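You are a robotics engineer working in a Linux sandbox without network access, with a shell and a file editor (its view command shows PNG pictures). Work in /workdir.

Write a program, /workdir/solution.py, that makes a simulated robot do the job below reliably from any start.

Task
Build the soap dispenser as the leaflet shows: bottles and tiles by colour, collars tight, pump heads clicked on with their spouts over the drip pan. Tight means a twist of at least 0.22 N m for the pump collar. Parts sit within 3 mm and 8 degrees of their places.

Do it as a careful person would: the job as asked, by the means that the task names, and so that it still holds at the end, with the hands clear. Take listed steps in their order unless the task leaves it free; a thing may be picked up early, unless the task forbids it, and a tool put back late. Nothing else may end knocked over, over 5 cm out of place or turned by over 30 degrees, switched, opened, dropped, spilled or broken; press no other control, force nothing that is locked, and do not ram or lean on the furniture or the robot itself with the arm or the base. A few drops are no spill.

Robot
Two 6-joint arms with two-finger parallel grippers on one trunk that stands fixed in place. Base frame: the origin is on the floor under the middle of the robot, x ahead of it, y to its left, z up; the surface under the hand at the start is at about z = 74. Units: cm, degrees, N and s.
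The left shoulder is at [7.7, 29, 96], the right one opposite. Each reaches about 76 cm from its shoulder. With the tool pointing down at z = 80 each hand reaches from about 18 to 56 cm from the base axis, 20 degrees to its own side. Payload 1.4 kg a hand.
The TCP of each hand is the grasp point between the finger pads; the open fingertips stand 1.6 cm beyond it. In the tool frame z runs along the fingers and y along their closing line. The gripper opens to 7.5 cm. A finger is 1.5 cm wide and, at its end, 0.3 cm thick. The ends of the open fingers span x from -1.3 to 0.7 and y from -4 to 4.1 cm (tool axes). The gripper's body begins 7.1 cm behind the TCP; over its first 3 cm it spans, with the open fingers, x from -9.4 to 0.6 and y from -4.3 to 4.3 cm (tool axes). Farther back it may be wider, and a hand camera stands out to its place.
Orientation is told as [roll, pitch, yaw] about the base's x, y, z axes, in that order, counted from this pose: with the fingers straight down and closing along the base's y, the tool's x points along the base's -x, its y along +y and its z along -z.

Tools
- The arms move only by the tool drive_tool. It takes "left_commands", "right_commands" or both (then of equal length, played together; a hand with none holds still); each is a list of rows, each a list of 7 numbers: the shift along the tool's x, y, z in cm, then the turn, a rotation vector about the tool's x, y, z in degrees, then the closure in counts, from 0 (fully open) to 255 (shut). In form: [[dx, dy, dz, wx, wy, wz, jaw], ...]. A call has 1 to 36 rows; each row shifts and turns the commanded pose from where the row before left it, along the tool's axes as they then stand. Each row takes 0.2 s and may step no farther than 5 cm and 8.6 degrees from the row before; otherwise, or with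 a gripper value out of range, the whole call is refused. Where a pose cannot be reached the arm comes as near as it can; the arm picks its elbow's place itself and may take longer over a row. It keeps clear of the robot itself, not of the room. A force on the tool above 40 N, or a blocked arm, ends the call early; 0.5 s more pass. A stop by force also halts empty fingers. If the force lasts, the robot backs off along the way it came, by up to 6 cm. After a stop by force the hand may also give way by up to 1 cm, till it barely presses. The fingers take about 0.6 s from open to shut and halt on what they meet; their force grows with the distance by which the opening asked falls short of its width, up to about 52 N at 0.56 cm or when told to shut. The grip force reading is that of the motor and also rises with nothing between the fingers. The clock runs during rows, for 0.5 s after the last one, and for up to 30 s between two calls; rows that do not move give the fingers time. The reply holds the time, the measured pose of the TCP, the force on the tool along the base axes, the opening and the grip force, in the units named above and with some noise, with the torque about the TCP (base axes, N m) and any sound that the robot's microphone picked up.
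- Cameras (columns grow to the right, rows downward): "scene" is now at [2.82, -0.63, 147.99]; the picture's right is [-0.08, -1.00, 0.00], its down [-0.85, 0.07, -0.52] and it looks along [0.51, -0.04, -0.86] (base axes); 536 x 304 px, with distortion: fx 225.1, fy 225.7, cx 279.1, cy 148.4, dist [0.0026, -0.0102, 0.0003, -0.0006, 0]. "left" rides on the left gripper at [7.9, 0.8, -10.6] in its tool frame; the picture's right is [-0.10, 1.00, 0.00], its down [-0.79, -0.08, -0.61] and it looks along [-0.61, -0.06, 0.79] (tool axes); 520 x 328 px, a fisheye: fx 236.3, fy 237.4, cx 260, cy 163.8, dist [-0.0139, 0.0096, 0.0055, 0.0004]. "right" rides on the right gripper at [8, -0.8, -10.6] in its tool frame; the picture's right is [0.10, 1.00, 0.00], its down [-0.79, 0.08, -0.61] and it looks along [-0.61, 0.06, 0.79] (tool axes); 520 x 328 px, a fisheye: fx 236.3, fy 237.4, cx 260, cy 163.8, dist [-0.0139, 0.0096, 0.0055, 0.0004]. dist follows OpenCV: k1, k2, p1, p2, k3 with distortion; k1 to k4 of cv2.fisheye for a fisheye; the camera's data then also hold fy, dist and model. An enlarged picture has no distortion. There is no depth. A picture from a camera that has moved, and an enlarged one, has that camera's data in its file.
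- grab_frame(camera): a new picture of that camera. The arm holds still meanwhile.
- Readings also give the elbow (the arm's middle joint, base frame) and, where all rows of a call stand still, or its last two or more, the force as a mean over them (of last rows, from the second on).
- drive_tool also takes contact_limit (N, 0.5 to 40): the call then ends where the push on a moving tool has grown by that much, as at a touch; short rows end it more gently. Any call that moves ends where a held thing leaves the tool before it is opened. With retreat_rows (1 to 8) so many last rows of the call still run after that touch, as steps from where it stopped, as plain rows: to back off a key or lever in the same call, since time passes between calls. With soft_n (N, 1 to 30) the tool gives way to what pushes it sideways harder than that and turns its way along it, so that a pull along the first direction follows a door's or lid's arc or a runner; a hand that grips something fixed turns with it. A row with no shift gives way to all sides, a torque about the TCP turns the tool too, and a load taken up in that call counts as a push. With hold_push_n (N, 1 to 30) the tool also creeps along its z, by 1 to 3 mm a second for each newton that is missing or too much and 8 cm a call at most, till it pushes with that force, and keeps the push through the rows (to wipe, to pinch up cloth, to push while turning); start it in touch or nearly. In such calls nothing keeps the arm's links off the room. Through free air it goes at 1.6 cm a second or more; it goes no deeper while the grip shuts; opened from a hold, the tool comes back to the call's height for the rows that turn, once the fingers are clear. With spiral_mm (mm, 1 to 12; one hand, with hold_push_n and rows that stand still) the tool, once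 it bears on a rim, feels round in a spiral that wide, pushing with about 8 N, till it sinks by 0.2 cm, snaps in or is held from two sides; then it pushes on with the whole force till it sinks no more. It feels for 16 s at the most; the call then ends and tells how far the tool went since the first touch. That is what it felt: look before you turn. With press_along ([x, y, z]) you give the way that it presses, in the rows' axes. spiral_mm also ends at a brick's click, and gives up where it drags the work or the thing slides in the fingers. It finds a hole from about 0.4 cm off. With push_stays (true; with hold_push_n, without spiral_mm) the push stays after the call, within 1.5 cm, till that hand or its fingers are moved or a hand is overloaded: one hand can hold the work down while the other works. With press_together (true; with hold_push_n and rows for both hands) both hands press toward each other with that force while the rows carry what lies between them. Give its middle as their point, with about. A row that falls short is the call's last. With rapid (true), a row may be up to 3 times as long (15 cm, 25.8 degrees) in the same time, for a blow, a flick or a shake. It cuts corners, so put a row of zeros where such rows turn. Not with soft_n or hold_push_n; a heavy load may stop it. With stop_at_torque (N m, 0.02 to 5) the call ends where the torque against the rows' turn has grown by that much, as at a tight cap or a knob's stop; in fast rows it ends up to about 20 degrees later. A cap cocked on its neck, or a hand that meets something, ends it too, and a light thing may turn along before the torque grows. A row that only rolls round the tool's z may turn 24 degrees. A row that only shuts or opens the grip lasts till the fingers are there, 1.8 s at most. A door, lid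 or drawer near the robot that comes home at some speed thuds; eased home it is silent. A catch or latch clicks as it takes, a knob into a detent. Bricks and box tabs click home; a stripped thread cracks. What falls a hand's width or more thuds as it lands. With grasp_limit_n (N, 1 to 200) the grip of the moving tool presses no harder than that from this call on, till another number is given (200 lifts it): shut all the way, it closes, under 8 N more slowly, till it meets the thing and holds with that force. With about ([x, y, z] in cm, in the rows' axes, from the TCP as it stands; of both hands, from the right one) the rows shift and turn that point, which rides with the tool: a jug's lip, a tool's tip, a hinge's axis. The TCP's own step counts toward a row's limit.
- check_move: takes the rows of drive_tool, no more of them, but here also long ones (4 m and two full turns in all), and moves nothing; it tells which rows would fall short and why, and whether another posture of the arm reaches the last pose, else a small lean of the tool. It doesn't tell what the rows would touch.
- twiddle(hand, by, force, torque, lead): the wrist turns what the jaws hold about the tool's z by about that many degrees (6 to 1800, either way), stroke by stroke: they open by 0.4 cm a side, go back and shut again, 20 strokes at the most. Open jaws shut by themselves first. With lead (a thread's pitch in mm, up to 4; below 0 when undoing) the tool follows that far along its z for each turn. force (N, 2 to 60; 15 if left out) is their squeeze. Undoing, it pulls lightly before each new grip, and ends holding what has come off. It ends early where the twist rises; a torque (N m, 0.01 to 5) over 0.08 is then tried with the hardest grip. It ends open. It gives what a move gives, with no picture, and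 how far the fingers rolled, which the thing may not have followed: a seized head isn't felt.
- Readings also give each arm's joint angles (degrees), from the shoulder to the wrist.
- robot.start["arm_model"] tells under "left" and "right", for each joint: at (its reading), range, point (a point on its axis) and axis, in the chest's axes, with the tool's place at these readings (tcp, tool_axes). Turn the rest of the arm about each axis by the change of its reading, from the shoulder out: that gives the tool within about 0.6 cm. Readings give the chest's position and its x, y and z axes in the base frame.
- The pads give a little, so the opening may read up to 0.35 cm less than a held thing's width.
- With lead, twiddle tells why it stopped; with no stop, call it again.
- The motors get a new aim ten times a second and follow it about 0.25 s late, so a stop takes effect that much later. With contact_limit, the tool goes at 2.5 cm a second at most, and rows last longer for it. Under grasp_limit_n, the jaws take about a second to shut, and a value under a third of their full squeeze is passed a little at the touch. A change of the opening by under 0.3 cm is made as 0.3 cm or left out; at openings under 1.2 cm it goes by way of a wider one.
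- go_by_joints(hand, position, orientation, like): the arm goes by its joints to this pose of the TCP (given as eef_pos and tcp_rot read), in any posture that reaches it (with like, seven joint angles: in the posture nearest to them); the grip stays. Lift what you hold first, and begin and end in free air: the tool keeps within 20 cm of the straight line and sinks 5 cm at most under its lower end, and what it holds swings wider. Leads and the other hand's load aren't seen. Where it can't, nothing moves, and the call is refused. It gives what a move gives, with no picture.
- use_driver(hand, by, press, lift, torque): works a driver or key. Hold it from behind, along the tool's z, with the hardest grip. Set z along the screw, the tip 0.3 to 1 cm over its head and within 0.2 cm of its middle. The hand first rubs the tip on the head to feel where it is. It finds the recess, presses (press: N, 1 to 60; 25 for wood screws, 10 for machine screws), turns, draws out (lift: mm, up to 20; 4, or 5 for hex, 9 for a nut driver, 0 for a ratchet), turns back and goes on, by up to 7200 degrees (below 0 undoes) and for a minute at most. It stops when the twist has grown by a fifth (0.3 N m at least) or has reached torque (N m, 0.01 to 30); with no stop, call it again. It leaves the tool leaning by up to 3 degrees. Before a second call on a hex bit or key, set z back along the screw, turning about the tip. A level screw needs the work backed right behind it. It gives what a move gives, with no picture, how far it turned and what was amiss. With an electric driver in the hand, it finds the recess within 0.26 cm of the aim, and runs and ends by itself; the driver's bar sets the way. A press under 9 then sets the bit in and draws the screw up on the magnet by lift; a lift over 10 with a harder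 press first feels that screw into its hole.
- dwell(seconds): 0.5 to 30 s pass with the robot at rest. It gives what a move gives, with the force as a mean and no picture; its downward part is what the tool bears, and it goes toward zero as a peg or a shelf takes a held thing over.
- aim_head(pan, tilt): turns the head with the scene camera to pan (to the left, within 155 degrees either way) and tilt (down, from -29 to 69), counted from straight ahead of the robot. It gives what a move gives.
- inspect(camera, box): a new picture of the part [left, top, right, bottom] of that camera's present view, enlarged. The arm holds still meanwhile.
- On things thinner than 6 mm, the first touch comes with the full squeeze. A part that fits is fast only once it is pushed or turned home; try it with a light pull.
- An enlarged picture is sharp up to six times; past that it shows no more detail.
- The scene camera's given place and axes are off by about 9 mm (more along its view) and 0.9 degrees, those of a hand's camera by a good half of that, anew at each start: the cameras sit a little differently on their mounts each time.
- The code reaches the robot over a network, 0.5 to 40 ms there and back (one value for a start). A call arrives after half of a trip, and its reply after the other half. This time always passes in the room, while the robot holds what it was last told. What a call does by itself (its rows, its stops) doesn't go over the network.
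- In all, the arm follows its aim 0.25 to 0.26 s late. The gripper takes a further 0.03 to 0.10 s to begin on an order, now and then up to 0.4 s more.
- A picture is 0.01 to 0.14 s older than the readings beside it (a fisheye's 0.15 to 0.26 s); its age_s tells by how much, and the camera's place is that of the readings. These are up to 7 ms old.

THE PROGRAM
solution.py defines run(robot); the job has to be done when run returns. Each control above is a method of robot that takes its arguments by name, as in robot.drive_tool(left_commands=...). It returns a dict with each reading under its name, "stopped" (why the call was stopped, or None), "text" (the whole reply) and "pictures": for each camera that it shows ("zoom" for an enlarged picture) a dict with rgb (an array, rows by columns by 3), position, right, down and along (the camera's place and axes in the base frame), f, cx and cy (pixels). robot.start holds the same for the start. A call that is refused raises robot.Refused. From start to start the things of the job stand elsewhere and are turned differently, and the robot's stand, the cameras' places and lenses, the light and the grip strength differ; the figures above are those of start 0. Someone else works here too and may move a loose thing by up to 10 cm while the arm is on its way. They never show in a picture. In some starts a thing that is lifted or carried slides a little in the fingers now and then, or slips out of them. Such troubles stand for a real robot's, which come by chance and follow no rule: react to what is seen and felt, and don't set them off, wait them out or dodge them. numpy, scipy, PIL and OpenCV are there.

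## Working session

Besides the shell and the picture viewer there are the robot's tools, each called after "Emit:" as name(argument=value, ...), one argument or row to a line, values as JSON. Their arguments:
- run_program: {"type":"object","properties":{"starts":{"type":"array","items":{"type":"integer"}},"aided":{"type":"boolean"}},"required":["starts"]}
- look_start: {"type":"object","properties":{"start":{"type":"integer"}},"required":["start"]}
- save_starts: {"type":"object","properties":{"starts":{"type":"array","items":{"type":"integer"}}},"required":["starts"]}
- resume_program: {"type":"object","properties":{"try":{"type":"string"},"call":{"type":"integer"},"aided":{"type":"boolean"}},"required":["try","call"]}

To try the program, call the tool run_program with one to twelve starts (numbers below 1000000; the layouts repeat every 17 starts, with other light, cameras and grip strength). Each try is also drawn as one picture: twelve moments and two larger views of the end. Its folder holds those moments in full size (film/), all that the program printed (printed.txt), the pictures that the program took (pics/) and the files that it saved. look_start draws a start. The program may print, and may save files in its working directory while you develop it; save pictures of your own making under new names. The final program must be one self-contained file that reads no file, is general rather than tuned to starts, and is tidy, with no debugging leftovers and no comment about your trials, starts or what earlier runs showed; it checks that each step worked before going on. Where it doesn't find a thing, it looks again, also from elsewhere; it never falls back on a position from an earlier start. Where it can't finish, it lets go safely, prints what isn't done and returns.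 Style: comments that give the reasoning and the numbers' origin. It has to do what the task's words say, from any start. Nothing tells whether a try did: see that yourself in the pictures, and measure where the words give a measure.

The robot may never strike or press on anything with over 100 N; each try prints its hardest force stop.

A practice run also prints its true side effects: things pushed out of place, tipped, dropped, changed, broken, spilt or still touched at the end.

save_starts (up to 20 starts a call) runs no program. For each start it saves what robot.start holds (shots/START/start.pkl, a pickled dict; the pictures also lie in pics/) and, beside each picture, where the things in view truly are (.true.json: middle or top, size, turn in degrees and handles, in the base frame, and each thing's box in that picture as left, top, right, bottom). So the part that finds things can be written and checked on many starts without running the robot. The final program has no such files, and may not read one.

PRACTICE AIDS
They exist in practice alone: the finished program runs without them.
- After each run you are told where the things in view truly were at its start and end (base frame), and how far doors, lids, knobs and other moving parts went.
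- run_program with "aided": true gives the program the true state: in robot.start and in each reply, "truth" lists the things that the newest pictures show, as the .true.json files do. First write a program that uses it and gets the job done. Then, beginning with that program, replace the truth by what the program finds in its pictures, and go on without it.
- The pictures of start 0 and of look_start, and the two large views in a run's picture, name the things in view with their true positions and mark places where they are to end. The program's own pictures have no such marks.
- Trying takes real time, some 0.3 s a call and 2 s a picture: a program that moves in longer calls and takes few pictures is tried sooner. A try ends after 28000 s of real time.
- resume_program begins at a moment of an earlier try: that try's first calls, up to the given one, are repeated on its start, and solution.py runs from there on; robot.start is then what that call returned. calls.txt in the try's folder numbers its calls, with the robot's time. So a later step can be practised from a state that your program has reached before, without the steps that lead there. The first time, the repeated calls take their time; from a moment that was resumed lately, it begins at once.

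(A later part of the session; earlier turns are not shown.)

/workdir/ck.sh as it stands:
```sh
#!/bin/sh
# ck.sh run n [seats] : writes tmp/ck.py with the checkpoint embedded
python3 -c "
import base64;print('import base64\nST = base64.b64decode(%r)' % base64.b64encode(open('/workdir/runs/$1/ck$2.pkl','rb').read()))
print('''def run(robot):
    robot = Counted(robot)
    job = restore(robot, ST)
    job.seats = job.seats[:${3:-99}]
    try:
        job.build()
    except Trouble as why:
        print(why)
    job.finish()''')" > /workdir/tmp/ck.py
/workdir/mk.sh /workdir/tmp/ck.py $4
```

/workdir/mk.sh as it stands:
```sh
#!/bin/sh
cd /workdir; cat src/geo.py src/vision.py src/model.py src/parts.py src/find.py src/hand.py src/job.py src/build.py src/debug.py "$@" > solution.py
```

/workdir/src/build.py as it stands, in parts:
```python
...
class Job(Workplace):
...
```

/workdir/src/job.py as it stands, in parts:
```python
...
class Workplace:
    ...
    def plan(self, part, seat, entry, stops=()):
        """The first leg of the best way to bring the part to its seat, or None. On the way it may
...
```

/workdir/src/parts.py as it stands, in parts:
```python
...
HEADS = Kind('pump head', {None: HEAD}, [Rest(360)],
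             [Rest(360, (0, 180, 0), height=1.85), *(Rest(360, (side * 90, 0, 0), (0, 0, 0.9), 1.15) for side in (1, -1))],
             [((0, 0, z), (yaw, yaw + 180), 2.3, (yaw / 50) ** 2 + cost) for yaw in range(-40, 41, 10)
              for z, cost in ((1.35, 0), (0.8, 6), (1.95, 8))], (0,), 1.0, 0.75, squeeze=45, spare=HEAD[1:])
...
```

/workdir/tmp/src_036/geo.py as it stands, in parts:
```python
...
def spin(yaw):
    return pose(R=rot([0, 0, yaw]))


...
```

```bash
cd /workdir && grep -E "=====|click|eased|TRUTH|RESULT|felt|TROUBLE|BLOCKED" runs/037_start113/say.txt | sed "s/ \+/ /g" | cut -c1-200
```

```text
0 ===== green pump head right final True tilts 30.0 30.0 cost 14.87 [42.23 -2.87 89.1 ] 
1046 TRUTH [('pump head', [40.4, -3.4, 91.6], -90.0, 0), ('pump head', [18.6, -40.8, 75.8], -92.0, 0)] 
1049 felt [ 0.42 -0.06 0.7 -0.04 -1.94 -0.67] 
1050 click 6.01 [ 0.29 -0. 0.64 -0.12 -2.23 -0.58] 
1051 click 7.93 [ 0.35 -0.05 0.54 -0.28 -3.14 -0.69] 
1052 click 9.47 [ 0.33 -0.01 0.46 -0.38 -3.88 -0.82] 
1053 click 10.8 [ 0.34 -0.02 0.37 -0.41 -4.41 -0.87] 
1054 click 11.66 [ 0.3 0.01 0.28 -0.49 -5.35 -0.86] 
1055 click 12.59 [ 0.28 0.02 0.24 -0.65 -6.16 -0.87] 
1056 click 13.96 [ 0.28 0.01 0.2 -0.75 -6.66 -0.86] 
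1058 click 14.91 [ 0.31 -0.01 0.12 -0.83 -7.28 -0.89] 
1059 click 15.81 [ 0.24 0.01 0.07 -0.9 -7.83 -1.02] 
1060 click 14.94 [ 0.1 0.02 -0.23 -0.89 -8.2 -1.17] snap 
1060 TRUTH [('pump head', [40.6, -3.4, 90.0], -92.0, 6), ('pump head', [18.6, -40.8, 75.8], -92.0, 0)] 
1062 eased 4.71 [ 0.38 -0.05 0.01 -0.17 -1.56 -0.54] 
1065 RESULT pump head [ 0.04 -0.06 0.07 0.49 0.94 -1.21] 
1065 TRUTH [('pump head', [40.5, -3.5, 90.1], -91.0, 0), ('pump collar', [42.6, -3.5, 86.6], -68.0, 0)] 
1065 ===== pink pump head right final False tilts 15.01 15.0 cost 11.53 [ 32.26 -40.32 74.9 ] 
1102 TRUTH [('pump head', [31.7, -38.8, 76.4], -167.0, 3), ('pump head', [40.5, -3.5, 90.1], -91.0, 0)] 
1104 felt [ 0. -0.04 -0.04 0.15 0.29 -0.18] 
1106 RESULT pump head [ 0. -0.1 0.1 0.32 -0.07 -0.78] 
1106 TRUTH [('pump head', [31.7, -38.9, 75.8], -167.0, 0), ('orange name tile', [38.7, -16.6, 78.0], -91.0, 0)] 
1106 ===== pink pump head right final True tilts 0.33 0.0 cost 4.27 [42.28 -9.47 89.1 ] 
1125 TRUTH [('pump head', [40.4, -10.1, 91.4], -90.0, 0), ('pump head', [40.5, -3.5, 90.1], -91.0, 0)] 
1128 felt [-0.01 0.04 0.5 -0.14 -0.18 -0.03] 
1129 click 10.61 [-0.08 0.12 0.32 0.19 -0.07 -0.05] 
1130 click 11.65 [-0.04 0.09 0.22 0.42 -0.04 -0.09] 
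1132 click 11.75 [-0.06 0.08 -0.05 0.65 -0.02 -0.1 ] 
1133 click 15.44 [-0.05 0.1 -0.23 0.74 -0.06 -0.1 ] snap 
1133 TRUTH [('pump head', [40.4, -10.0, 90.1], -90.0, 1), ('pump head', [40.5, -3.5, 90.1], -91.0, 0)] 
1134 eased 0.75 [-0.03 0.1 -0.11 0.53 -0.14 -0.07] 
1137 RESULT pump head [ 0. 0. 0.09 0.22 -0.37 -0. ] 
1137 TRUTH [('pump head', [40.4, -10.0, 90.1], -90.0, 1), ('pump collar', [42.5, -10.0, 86.6], -72.0, 0)] 
1142 ===== orange pump head right final True tilts 0.0 0.0 cost 7.01 [ 42.33 -16.07 89.1 ] 
1164 TRUTH [('pump head', [40.4, -10.0, 90.1], -90.0, 1), ('pump head', [40.5, -3.5, 90.1], -91.0, 0)] 
1167 felt [-0.06 0.1 0.45 0.23 -0.16 -0.04] 
1168 click 10.37 [-0.05 0.12 0.34 0.5 -0.07 -0.12] 
1169 click 13.69 [-0.07 0.14 0.17 0.77 -0.12 -0.14] 
1170 click 12.71 [-0.05 0.07 -0.07 0.91 -0.1 -0.25] 
1171 click 16.26 [-0.06 0.08 -0.23 0.94 -0.01 -0.26] snap 
1171 TRUTH [('pump head', [40.4, -10.0, 90.1], -90.0, 1), ('pump head', [40.5, -3.5, 90.1], -91.0, 0)] 
1172 eased 1.38 [-0.04 0.22 -0.1 0.44 -0.19 -0.03] 
1175 RESULT pump head [-0.06 0.1 0.03 0.38 -0.39 -0.45] 
1175 TRUTH [('pump collar', [42.5, -16.6, 86.6], -75.0, 0), ('pump insert', [42.5, -16.5, 83.7], -64.0, 0)] 
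```

View /workdir/runs/037_start113/film.png

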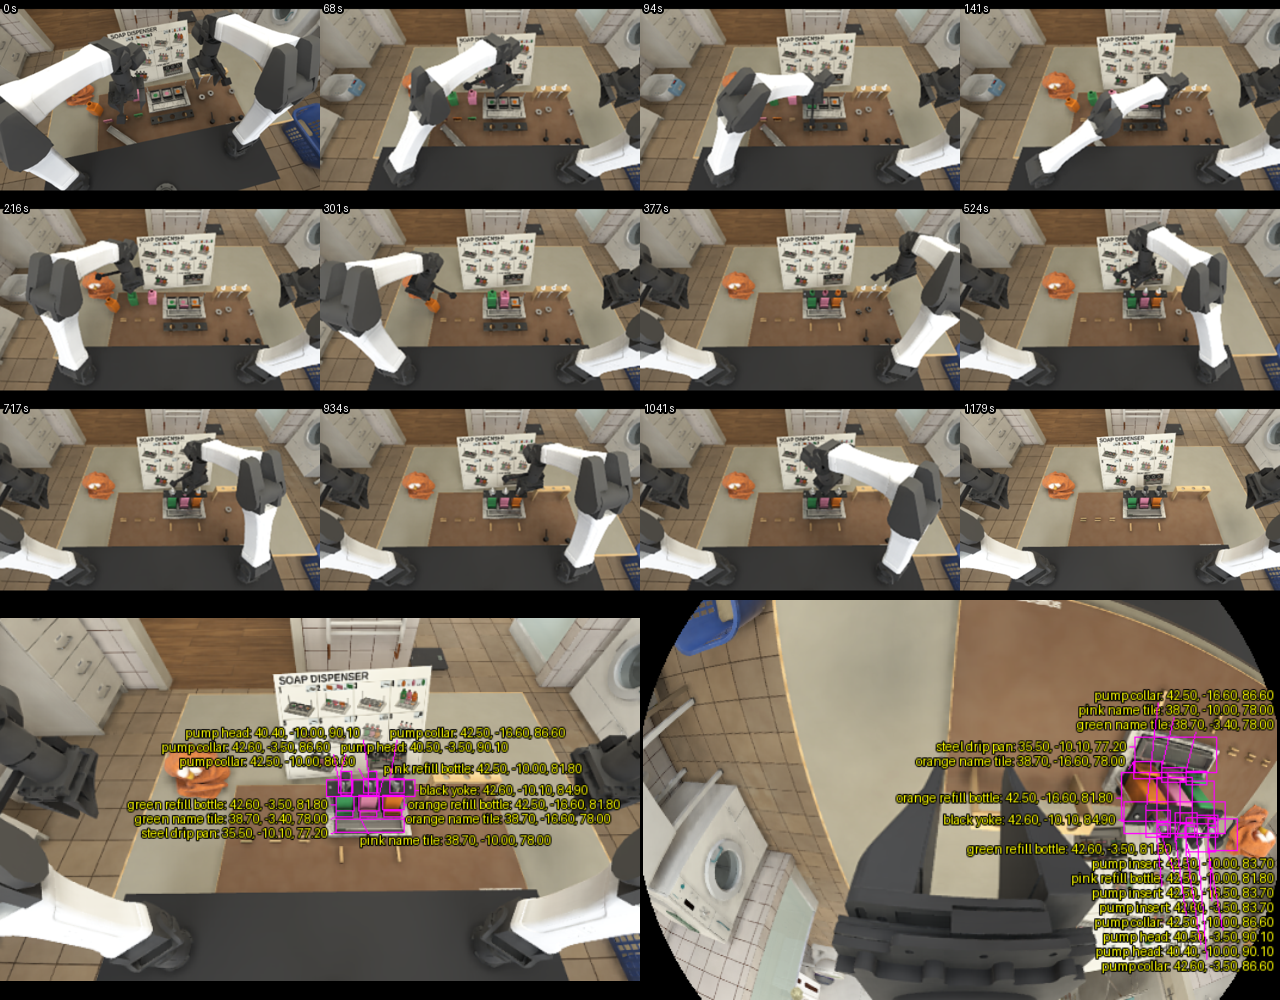

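```bash
cd /workdir && cat src/job.py
```

```text
# ----------------------------------------------------------------------------
# The workplace: what stands where, and the ways between
# ----------------------------------------------------------------------------

class Plan:
    """A hand, its pose in the part's frame, the part's width there, the part's pose at the end and
    as it is held to go in, how far it goes down into that place, and whether that is its seat or
    only a stop on the way."""

    def __init__(self, hand, grasp, width, goal, held_at, entry, final, cost):
        self.hand, self.grasp, self.width = hand, grasp, width
        self.goal, self.held_at, self.entry, self.final, self.cost = goal, held_at, entry, final, cost
        self.fitted = entry > 0.3  # else it is only set down


def tilt_of(T):
    return np.degrees(np.arccos(np.clip(-T[..., 2, 2], -1, 1)))


class Workplace:
    PARKING = (27, 47, 101)  # for the left hand: beside the work and out of the head camera's way

    def __init__(self, robot):
        self.robot = robot
        self.hands = [Hand(robot, 'left'), Hand(robot, 'right')]
        self.kit = self.order = self.rack = None
        self.ghosts = []  # where a lost part seemed to lie, but did not
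        self.errand = None  # the hand that travelled last, and where to
        self.scenery = []  # bodies that are known well enough to take bearings from
        self.clutter = [(PLATE, np.eye(4))]  # bodies that are only in the way
        # Those that hide the most come first, as they are looked for in this order.
        self.parts = [*(Part(BOTTLES, c) for c in COLOURS), Part(YOKES), Part(PANS), *(Part(TILES, c) for c in COLOURS),
                      *(Part(kind) for kind in (INSERTS, HEADS, COLLARS) for _ in SOCKET_Y)]

    def bodies(self, but=None):
        return self.scenery + self.clutter + [p.body for p in self.parts if p is not but and p.T is not None]

    # -- planning

    def rate(self, hand, poses, widths, rise, bodies):
        """A cost for working at each of the tool poses and coming down to it from rise higher up
        (inf where the arm cannot, or the hand would touch something)."""
        widths = np.broadcast_to(widths, poses.shape[:-2])
        costs = np.full(widths.shape, np.inf)
        upright = tilt_of(poses) < 62
        if not upright.any():
            return costs
        # A round part offers the same pose many times over.
        _, first, again = np.unique(np.c_[poses[upright].reshape(-1, 16), widths[upright]].round(3) + 0.0,
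                                    axis=0, return_index=True, return_inverse=True)
        poses, widths = poses[upright][first], widths[upright][first]
        cost, room, fit = np.full(len(poses), np.inf), np.full(len(poses), np.inf), np.arange(len(poses))
        for height in (0, rise):
            if len(fit):
                q, there = hand.solve(up(height) @ poses[fit])
                near = (there > 3.5) & (poses[fit, 0, 3] < 36)  # a gap of a centimetre counts as 10 degrees
                there[near] = np.minimum(there[near], 10 * hand.plate_gap(q[near]) - 1)
                room[fit] = np.min([room[fit], there, 10 * hand.wrist_gap(q, bodies) + 2], 0)
                fit = fit[room[fit] > 3.5]
        for width in np.unique(widths[fit]):
            alike = fit[widths[fit] == width]
            for some in np.array_split(alike, len(alike) // 200 + 1):
                points = hand.points(width) @ poses[some, :3, :3].swapaxes(1, 2) + poses[some, None, :3, 3]
                gap = np.min([clearance(points + (0, 0, height), bodies, 1.0) for height in (0, 1.5, 4)], 0)
                cost[some] = np.where(gap > 0.05, 4 * (1 - gap) ** 2 + np.maximum(16 - room[some], 0) ** 2 / 40, np.inf)
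        for T in hand.mishaps:
            miss = untwist(inv(T) @ poses)
            cost += 8 * np.exp(-((poses - T)[:, :2, 3] ** 2).sum(1) / 5 ** 2 - (miss[:, 3:] ** 2).sum(1) / 20 ** 2)
        costs[upright] = (cost + 0.7 * (tilt_of(poses) / 30) ** 2 + 10 * poses[:, 2, 1] ** 2)[again.ravel()]
        return costs

    def rate_grasps(self, hand, part, T, bodies):
        """The cost of each of the part's grasps, were it to lie at T among those bodies."""
        kind = part.kind
        sunk = ground(self.kit, T[:3, 3]) - apply(T, part.points)[:, 2].min()
        if abs(sunk) < 0.35:  # an error of sight, which the hand shares
            T = up(sunk) @ T
        cost = self.rate(hand, T @ kind.grasps, np.minimum(kind.widths + 1.6, FULL_OPENING),
                         max(part.draw + 2, 4), bodies + [(part.solids, T)])
        if kind is BOTTLES:  # it is heavy enough to swivel between the pads if taken beside its middle
            cost += np.linalg.norm(((T @ kind.grasps @ [*PAD, 1])[:, :3] - apply(T, (0, 0, 4.4)))[:, :2], axis=1)
        return cost

    def plan(self, part, seat, entry, stops=()):
        """The first leg of the best way to bring the part to its seat, or None. On the way it may
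        be set down twice, at any of the stops (pose, entry), and be taken again by either hand."""
        kind, places = part.kind, [*stops, (seat, entry)]
        leans, turns = np.array(list(itertools.product(kind.leans, part.turns))).T
        goals = np.array([[T @ pose(R=rpy(0, -lean, 0)) @ spin(turn) for lean, turn in zip(leans, turns)] for T, _ in places])
        rise = max(e for _, e in places) + 2
        taking, placing = [], []  # hand, place, (turn,) grasp
        for hand in self.hands:
            there = self.rate(hand, goals[:, :, None] @ kind.grasps, kind.widths + 0.8, rise, self.bodies(part))
            here = self.rate_grasps(hand, part, part.T, self.bodies(part))
            taking.append(np.vstack([here, there[:-1, 0]]) + kind.reluctance + 3)
            placing.append(there + leans[:, None])
        taking, placing = np.array(taking), np.array(placing)
        arriving = placing.min(2)
        legs = np.array([(leaving[:, None] + arriving).min((0, 2)) for leaving in taking.swapaxes(0, 1)])
        onward = np.r_[np.full(len(stops), np.inf), 0]  # from each place to the seat
        for _ in range(2):
            onward[:-1] = (legs[1:] + onward).min(1)
        total = taking[:, None, None, 0] + placing + onward[:, None, None]
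        h, place, turn, g = np.unravel_index(total.argmin(), total.shape)
        if np.isfinite(total.min()):
            return Plan(self.hands[h], kind.grasps[g], kind.widths[g], places[place][0] @ spin(turns[turn]),
                        goals[place, turn], places[place][1], place == len(stops), total.min())
        return None

    def free_places(self, part, count):
        """So many poses in which the part could be set down on the open mat, spread at random."""
        rests = [rest for rest in part.kind.rests + part.kind.tumbles if not rest.stand and not rest.leaning
                 and abs(apply(rest.pose, part.points)[:, 2].min()) < 0.1]
        if lean_of(part.T) < 30:  # what stands the right way up stays so
            rests = [rest for rest in rests if lean_of(rest.pose) < 30]
        others = [body for body in self.bodies(part) if body[0] is not MAT]
        rng, places = np.random.default_rng(count), []
        for _ in range(40 * count if rests else 0):
            x, y = rng.uniform(np.add(MAT_LO, 3), np.subtract(MAT_HI, 3))
            T = self.kit @ pose((x, y, 0)) @ spin(rng.uniform(0, 360)) @ rests[len(places) % len(rests)].pose
            # The robot's own plate would hide a thing that lay nearer than 24 cm from its head camera.
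            points = apply(T, part.points)
            if T[0, 3] > 24 and on_mat(self.kit, points, -0.4).all() and clearance(points[None], others)[0] > 1.6:
                places.append((T, 0.3))
            if len(places) == count:
                break
        return places

    # -- moving

    def travel(self, hand, T):
        """Goes to T: straight up, across by the joints, and straight down, as low as is clear."""
        self.errand = hand, T
        start, (goal, room) = hand.aimed, hand.solve(T)
        if room < -0.7:
            raise Trouble('a pose is out of reach')
        ends = hand.poses(np.array([start, goal]))
        points = hand.points(hand.width)
        if hand.held:
            points = np.vstack([points, apply(hand.hold, hand.held.points)])
        bodies, routes = self.bodies(hand.held), []
        for rise in (0, 2, 5, 8, 12, 16, 21):
            legs = []
            for q, end in zip((start, goal), ends):
                height = ends[:, 2, 3].max() + rise - end[2, 3] if rise else 0
                count = math.ceil(height / 1.5)
                legs.append([q])
                for k in range(1, count + 1):
                    higher, room = hand.solve(up(height * k / count) @ end, legs[-1][-1])
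                    if room < 0:  # out of reach as it stands: raise the shoulder and let the tool tip up
                        higher = legs[-1][-1] - [0, 1.6, 0, 0, 0, 0]
                    legs[-1].append(higher)
            count = math.ceil(np.abs(legs[0][-1] - legs[1][-1]).max() / 2) + 1
            path = np.array([*legs[0][:-1], *np.linspace(legs[0][-1], legs[1][-1], count + 1), *legs[1][-2::-1]])
            poses = hand.poses(path)
            gap = clearance(points @ poses[:, :3, :3].swapaxes(1, 2) + poses[:, None, :3, 3], bodies, 2.5)
            gap = np.minimum(gap, hand.wrist_gap(path, bodies))
            # Near its ends the way can be no freer than they are.
            away = np.linalg.norm(poses[:, None, :2, 3] - ends[:, :2, 3], axis=2) + 0.1 * np.abs(path[:, None, 5] - path[[0, -1], 5])
            wanted = np.minimum((gap[[0, -1]] - 0.3 + 0.4 * away).min(1), 2.4)
            routes.append(((gap - wanted).min(), path, poses))
            if routes[-1][0] >= 0:
                break
        lack, path, poses = max(routes, key=lambda route: route[0])
        note('travel', hand.name, T[:3, 3], 'rise', rise, 'lack', lack)  #DBG
        # Rows of up to 3.5 cm or 7 degrees (17 cm a second), shorter at both ends.
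        steps = np.maximum(*(np.linalg.norm(part, axis=1) / most for part, most in
                             zip(np.split(untwist(inv(poses[:-1]) @ poses[1:]), 2, axis=1), (3.5, 7))))
        along = np.r_[0, np.cumsum(steps + 1e-6)]
        count = math.ceil(along[-1]) + 2
        pace = np.minimum(np.minimum(np.arange(count) + 1, count - np.arange(count)) / 3, 1)
        marks = np.cumsum(pace) * along[-1] / pace.sum()
        hand.glide(np.array([np.interp(marks, along, angles) for angles in path.T]).T, 0.2)

    def park(self, *hands):
        for hand in hands:
            T = tool(np.multiply(self.PARKING, (1, hand.side, 1)), 0, 5)
            if apart(hand.pose, T)[0] > 4:
                self.travel(hand, T)

    def use(self, hand):
        """Gets the other arm out of this hand's way."""
        self.park(*(other for other in self.hands if other is not hand))

    def hover(self, hand, at, height, yaw):
        """Points the fingers at a place from that much higher up, about at that yaw, if the arm can."""
        choices = list(itertools.product((0, -15, 15, -30, 30, -50, 50), (-20, -10, 0, 10, 20, 30, 40)))
        poses = np.array([tool(at, yaw + more, tilt) @ up(-height / math.cos(math.radians(tilt))) for more, tilt in choices])
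        cost = self.rate(hand, poses, hand.width, 0, self.bodies()) + [(more / 20) ** 2 for more, _ in choices]
        cost += 10 * ((poses @ hand.mount)[:, 0, 3] < min(PLATE[0].box[-1, 0], 40 - at[0]))  # the plate hides what is near
        if np.isfinite(cost.min()):
            self.use(hand)
            self.travel(hand, poses[cost.argmin()])
        return np.isfinite(cost.min())

    # -- looking

    def survey(self, hand, at=None, size=0.0, learn=True):
        """Takes pictures and finds the hand's pose from what stands firm. Gives the views."""
        views = hand.look(at, size)
        if hand.held:
            hand.held.T = hand.pose @ hand.hold
        known = self.scenery + [p.body for p in self.parts if p.built]
        loose = [p.body for p in self.parts if not p.built and p.T is not None]
        hand.locate(views, known, self.clutter + loose + hand.bodies(hand.pose), learn)
        return views

    def fit(self, hand, part, views, T, pivot, prior):
        others = self.bodies(part) + hand.bodies(views[0].T @ inv(hand.mount))
        fit = Fit(views, [(part.solids, T)], others, pivot, prior, small=True)
        note('fit', part.name, fit.delta, np.sqrt(np.diag(fit.cov)), 'sup', fit.support, fit.weakest, 'score', fit.score, fit.count, fit=fit)  #DBG
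        return fit

    def measure(self, hand, part, near, far):
        """Looks for the part where it is thought to be, and tells whether it is there. near is
        the likely error (cm and degrees); a place within far has to fit clearly better."""
        views = self.survey(hand, apply(part.T, part.middle), part.size)
        pivot = apply(part.T, (0, 0, part.middle[2]))
        near, far = (self.fit(hand, part, views, part.T, pose(pivot), spread(sigma) + hand.doubt(pivot))
                     for sigma in (near, far))
        fit = max(near, far, key=lambda fit: fit.score + fit.support + min(fit.weakest, 0.6) / 2 + 0.15 * (fit is near))
        if near.shown < 25:  # it is hidden from here, so nothing speaks against its place
            return True
        # Its own shadow can hide half of a dark part's rim. A long part's sides also fit where it is not.
        found = fit.support > 0.42 and fit.count >= 15 and fit.weakest >= {PANS: 0.4, YOKES: 0.1}.get(part.kind, 0)
        if found:
            part.T = fit.motion @ part.T
        return found

    def look_over(self, view, hands=(), on_base=False):
        """Searches a view for whatever has not been found yet."""
        finder = Finder(view, self.kit, on_base)
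        arms = [body for hand in hands for body in hand.bodies(view.T @ inv(hand.mount))]
        if not any(solids is LEAFLET for solids, _ in self.clutter):
            self.clutter += [(LEAFLET, T) for T, _ in finder.find(LEAFLET, [Rest(60)], self.bodies() + arms)]
        if self.rack is None:
            for self.rack, _ in finder.find(RACK, [Rest(180)], self.bodies() + arms):
                self.scenery.append((RACK, self.rack))
                for part, y in zip((p for p in self.parts if p.kind is INSERTS), RACK_HOLES):
                    part.T = self.rack @ pose((0, y, RACK_TOP))  # each is measured before it is taken
        for name in dict.fromkeys(p.name for p in self.parts if p.T is None):
            lost = [p for p in self.parts if p.name == name and p.T is None]
            kind, solids = lost[0].kind, lost[0].solids
            rests = kind.rests + kind.tumbles * any(p.last is not None for p in lost)
            found = [(T, rest) for T, rest in finder.find(solids, rests, self.bodies() + arms, len(lost) + len(self.ghosts))
                     if all(apart(T, ghost)[0] > 1.5 for ghost in self.ghosts)]
            for part, (T, rest) in zip(lost, found):
                if rest.stand:
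                    self.clutter.append((rest.stand, T))
                if kind is TILES and part.last is not None:
                    T, part.turns = right_way_up(view, T), (0, 180)  # both its faces bear the name
                part.T = T
                note('FOUND', part.name, T[:3, 3], yaw_of(T), lean_of(T))  #DBG

    def find_kit(self):
        """Finds the kit and all that can be seen of its parts with the head camera."""
        self.park(*self.hands)
        for pan, tilt in ((0, 60), (15, 52), (-15, 52), (0, 68)):
            self.robot.aim_head(pan=pan, tilt=tilt)
            view = panorama(self.robot)
            found = find_kit(view)
            if found:
                self.kit, self.order = found
                self.scenery = kit_bodies(*found)
                self.look_over(view)
                return
        raise Trouble('the base with its three dots is not to be seen')

    def take_bearings(self, hand):
        """Learns the errors of a hand's camera and arm from its fingers and from the base, seen from three sides."""
        hand.calibrate()
        seen = 0
        for yaw in (-20, -60, 15, -40, 0, 35):
            if seen < 3 and self.hover(hand, apply(self.kit, (-3, 4 * hand.side, 0)), 19, yaw * hand.side):
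                self.survey(hand)
                seen += hand.sight.support > 0.6
        if not seen:
            raise Trouble(f"the {hand.name} hand's camera does not find the base")

    def search(self, done):
        """Looks for what is missing until done() is true: with the head, then with the hands from place to place."""
        self.park(*self.hands)
        view = panorama(self.robot)
        place_head(view, self.kit, self.order, self.bodies()[len(self.scenery):])
        self.look_over(view)
        self.search_by_hand(done)
        for hand in self.hands:  # it may have fallen onto the base
            at = apply(self.kit, (-5, 3 * hand.side, BASE_TOP))
            if not done() and any(p.T is None and p.fallen for p in self.parts) and self.hover(hand, at, 20, -20 * hand.side):
                self.look_over(self.survey(hand, at, 18)[1], [hand], on_base=True)

    def search_by_hand(self, done):
        wanted = [p.kind for p in self.parts if p.T is None]
        sides = (1, -1) if set(wanted) & {TILES, PANS, BOTTLES, YOKES} else (-1, 1)  # parts are laid out by kind
        places = [p.last[:3, 3] for p in self.parts if p.T is None and p.last is not None]
        places += [apply(self.kit, (x, side * y, 0)) for side in sides
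                   for x, y in ((-19, 30), (0, 28), (-19, 8), (12, 40), (-10, 46), (-28, 40))]
        for x, y, _ in places:
            hand, at = self.hands[int(y < self.kit[1, 3])], np.array([max(x, 22), y, self.kit[2, 3]])
            if not done() and self.hover(hand, at, 24, 0):
                for view in self.survey(hand, at, 18)[::-1]:
                    self.look_over(view, [hand])
```

```bash
cd /workdir && cat > tmp/x2.py <<'EOF'
_put = Job.put
_offs = [12, -12, 0]
def _p(self, plan):
    if plan.hand.held.kind is HEADS and plan.final and _offs:
        plan.held_at = plan.held_at @ spin(_offs.pop(0))
    return _put(self, plan)
Job.put = _p
EOF
./ck.sh 036_start113 661 99 tmp/x2.py
```

```text
(no output)
```

Emit:
resume_program(
  try="036_start113",
  call=661,
  aided=true,
)

```text
start 113: the program ran to its end; ended at 1206 s after 165 calls; force stops 0; side effects: none; picture: runs/038_start113/film.png
truly, at the start (base frame, cm): green refill bottle middle [43.3, 18.1, 80.2], turned 11.0 degrees; green name tile middle [32.5, 7.4, 76.4], turned -90.0 degrees; pump insert middle [45.5, -30.5, 82.1], turned -90.0 degrees; pink refill bottle middle [44.0, 7.4, 80.2], turned -90.0 degrees; pink name tile middle [32.5, 23.0, 76.4], turned -90.0 degrees; pump insert middle [45.5, -36.0, 82.1], turned -90.0 degrees; orange refill bottle middle [39.4, 28.8, 80.2], turned 155.0 degrees; orange name tile middle [32.5, 15.2, 76.4], turned -90.0 degrees; pump insert middle [45.5, -41.5, 82.1], turned -90.0 degrees; black yoke middle [28.0, -10.0, 76.2], turned -90.0 degrees; steel drip pan middle [22.6, 16.5, 75.6], turned -134.0 degrees; pump collar middle [36.0, -29.0, 75.9], turned -90.0 degrees; pump head middle [23.4, -30.5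, 75.8], turned 76.0 degrees; pump collar middle [37.5, -34.7, 75.9], turned -2.0 degrees; pump head middle [18.6, -40.8, 75.8], turned -92.0 degrees; pump collar middle [36.3, -47.2, 75.9], turned -27.0 degrees
truly, at the end (base frame, cm): green refill bottle middle [42.5, -3.4, 81.8], turned 91.0 degrees; green name tile middle [38.7, -3.4, 78.0], turned -90.0 degrees; pump insert middle [42.5, -10.0, 83.7], turned -45.0 degrees; pink refill bottle middle [42.5, -10.0, 81.8], turned -91.0 degrees; pink name tile middle [38.7, -10.0, 78.0], turned -90.0 degrees; pump insert middle [42.5, -16.5, 83.7], turned -64.0 degrees; orange refill bottle middle [42.5, -16.6, 81.8], turned -1.0 degrees; orange name tile middle [38.7, -16.6, 78.0], turned -91.0 degrees; pump insert middle [42.5, -3.4, 83.7], turned -1.0 degrees; black yoke middle [42.6, -10.1, 84.9], turned -90.0 degrees; steel drip pan middle [35.5, -10.1, 77.2], turned -90.0 degrees; pump collar middle [42.5, -10.0, 86.6], turned -72.0 degrees; pump head middle [40.4, -3.4, 90.1], turned -90.0 degrees; pump collar middle [42.5, -16.6, 86.6], turned -75.0 degrees; pump head middle [40.4, -10.0, 90.2], turned -90.0 degrees; pump collar middle [42.5, -3.4, 86.6], turned -67.0 degrees
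green pump head: a pose is out of reach
The dispenser is built.
```

```bash
cd /workdir; grep -E "=====|eased|TRUTH|RESULT|TROUBLE|BLOCKED|stop_at_torque" runs/038_start113/say.txt | sed "s/ \+/ /g" | cut -c1-240
```

```text
0 ===== green pump head right final True tilts 30.0 30.0 cost 14.87 [42.23 -2.87 89.1 ] 
1034 TROUBLE green pump head a pose is out of reach 
1041 TRUTH [('pump head', [31.4, -44.1, 76.7], 65.0, 0), ('pump head', [18.6, -40.8, 75.8], -92.0, 0)] 
1047 RESULT pump head [-0.11 0.02 0.01 -0.11 -0.95 -0.53] 
1047 TRUTH [('pump head', [31.4, -44.1, 75.8], 65.0, 0), ('pump head', [18.6, -40.8, 75.8], -92.0, 0)] 
1049 ===== green pump head right final True tilts 10.67 10.0 cost 8.45 [42.23 -2.87 89.1 ] 
1072 TRUTH [('pump head', [40.5, -3.0, 91.4], -102.0, 1), ('pump head', [18.6, -40.8, 75.8], -92.0, 0)] 
1080 TRUTH [('pump head', [40.5, -3.0, 90.1], -102.0, 2), ('pump head', [18.6, -40.8, 75.8], -92.0, 0)] 
1081 eased 1.88 [ 0.1 -0. -0.02 0.49 -0.29 -0.24] 
1084 RESULT pump head [ 0.04 0.02 0.17 0.33 0.06 -11.63] 
1087 RESULT pump head [ 0.01 0.01 0.1 0.14 0.49 -11.43] 
1087 TRUTH [('pump head', [40.5, -3.0, 90.1], -102.0, 1), ('pump collar', [42.5, -3.4, 86.6], -70.0, 0)] 
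1099 > r 5 [42.08 -2.83 91.35] lag [-0.01 -0.07 0.1 ] [-0.06 0.08 -0.71] F [-2.08 -1.35 0.4 ] M [-0.01 -0.04 -0.05] w 2.2 40.9 {'stop_at_torque': 0.3} 
1102 RESULT pump head [-0. 0.04 0.01 -0.07 -1.19 -0.38] 
1102 TRUTH [('pump head', [40.4, -3.4, 90.1], -90.0, 1), ('pump collar', [42.5, -3.4, 86.6], -67.0, 0)] 
1102 ===== pink pump head right final False tilts 15.01 15.0 cost 11.46 [ 32.26 -40.32 74.9 ] 
1135 TRUTH [('pump head', [31.8, -38.7, 76.5], -166.0, 2), ('pump head', [40.4, -3.4, 90.1], -90.0, 1)] 
1140 RESULT pump head [ 0.04 0.06 0.1 0.18 0.07 -0.35] 
1140 TRUTH [('pump head', [31.8, -38.7, 75.8], -166.0, 0), ('orange name tile', [38.7, -16.6, 78.0], -91.0, 0)] 
1140 ===== pink pump head right final True tilts 0.19 0.0 cost 4.27 [42.28 -9.47 89.1 ] 
1158 TRUTH [('pump head', [40.4, -10.1, 91.6], -90.0, 0), ('pump head', [40.4, -3.4, 90.1], -90.0, 1)] 
1164 TRUTH [('pump head', [40.4, -10.0, 90.2], -90.0, 1), ('pump head', [40.4, -3.4, 90.1], -90.0, 1)] 
1166 eased 1.66 [-0.06 0.13 0. 0.87 -0.1 -0.22] 
1169 RESULT pump head [ 0.02 0.05 0.09 0.41 -0.07 -0.41] 
1169 TRUTH [('pump head', [40.4, -10.0, 90.2], -90.0, 1), ('pump collar', [42.5, -10.0, 86.6], -72.0, 0)] 
1173 ===== orange pump head right final True tilts 0.01 0.0 cost 6.94 [ 42.33 -16.07 89.1 ] 
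1192 TRUTH [('pump head', [40.4, -10.0, 90.2], -90.0, 1), ('pump head', [40.4, -3.4, 90.1], -90.0, 1)] 
1198 TRUTH [('pump head', [40.4, -10.0, 90.2], -90.0, 1), ('pump head', [40.4, -3.4, 90.1], -90.0, 1)] 
1200 eased 0.52 [-0.01 0.11 -0.04 0.65 -0.13 -0.29] 
1203 RESULT pump head [-0.03 0.08 0.1 0.55 -0.2 -0.74] 
1203 TRUTH [('pump collar', [42.5, -16.6, 86.6], -75.0, 0), ('pump insert', [42.5, -16.5, 83.7], -64.0, 0)] 
```

```bash
cd /workdir && ./mk.sh && rm -rf tmp/src_039 && cp -r src tmp/src_039 && df -h . | tail -1
```

```text
/dev/vda        252G  3.1G   79G   4% /
```

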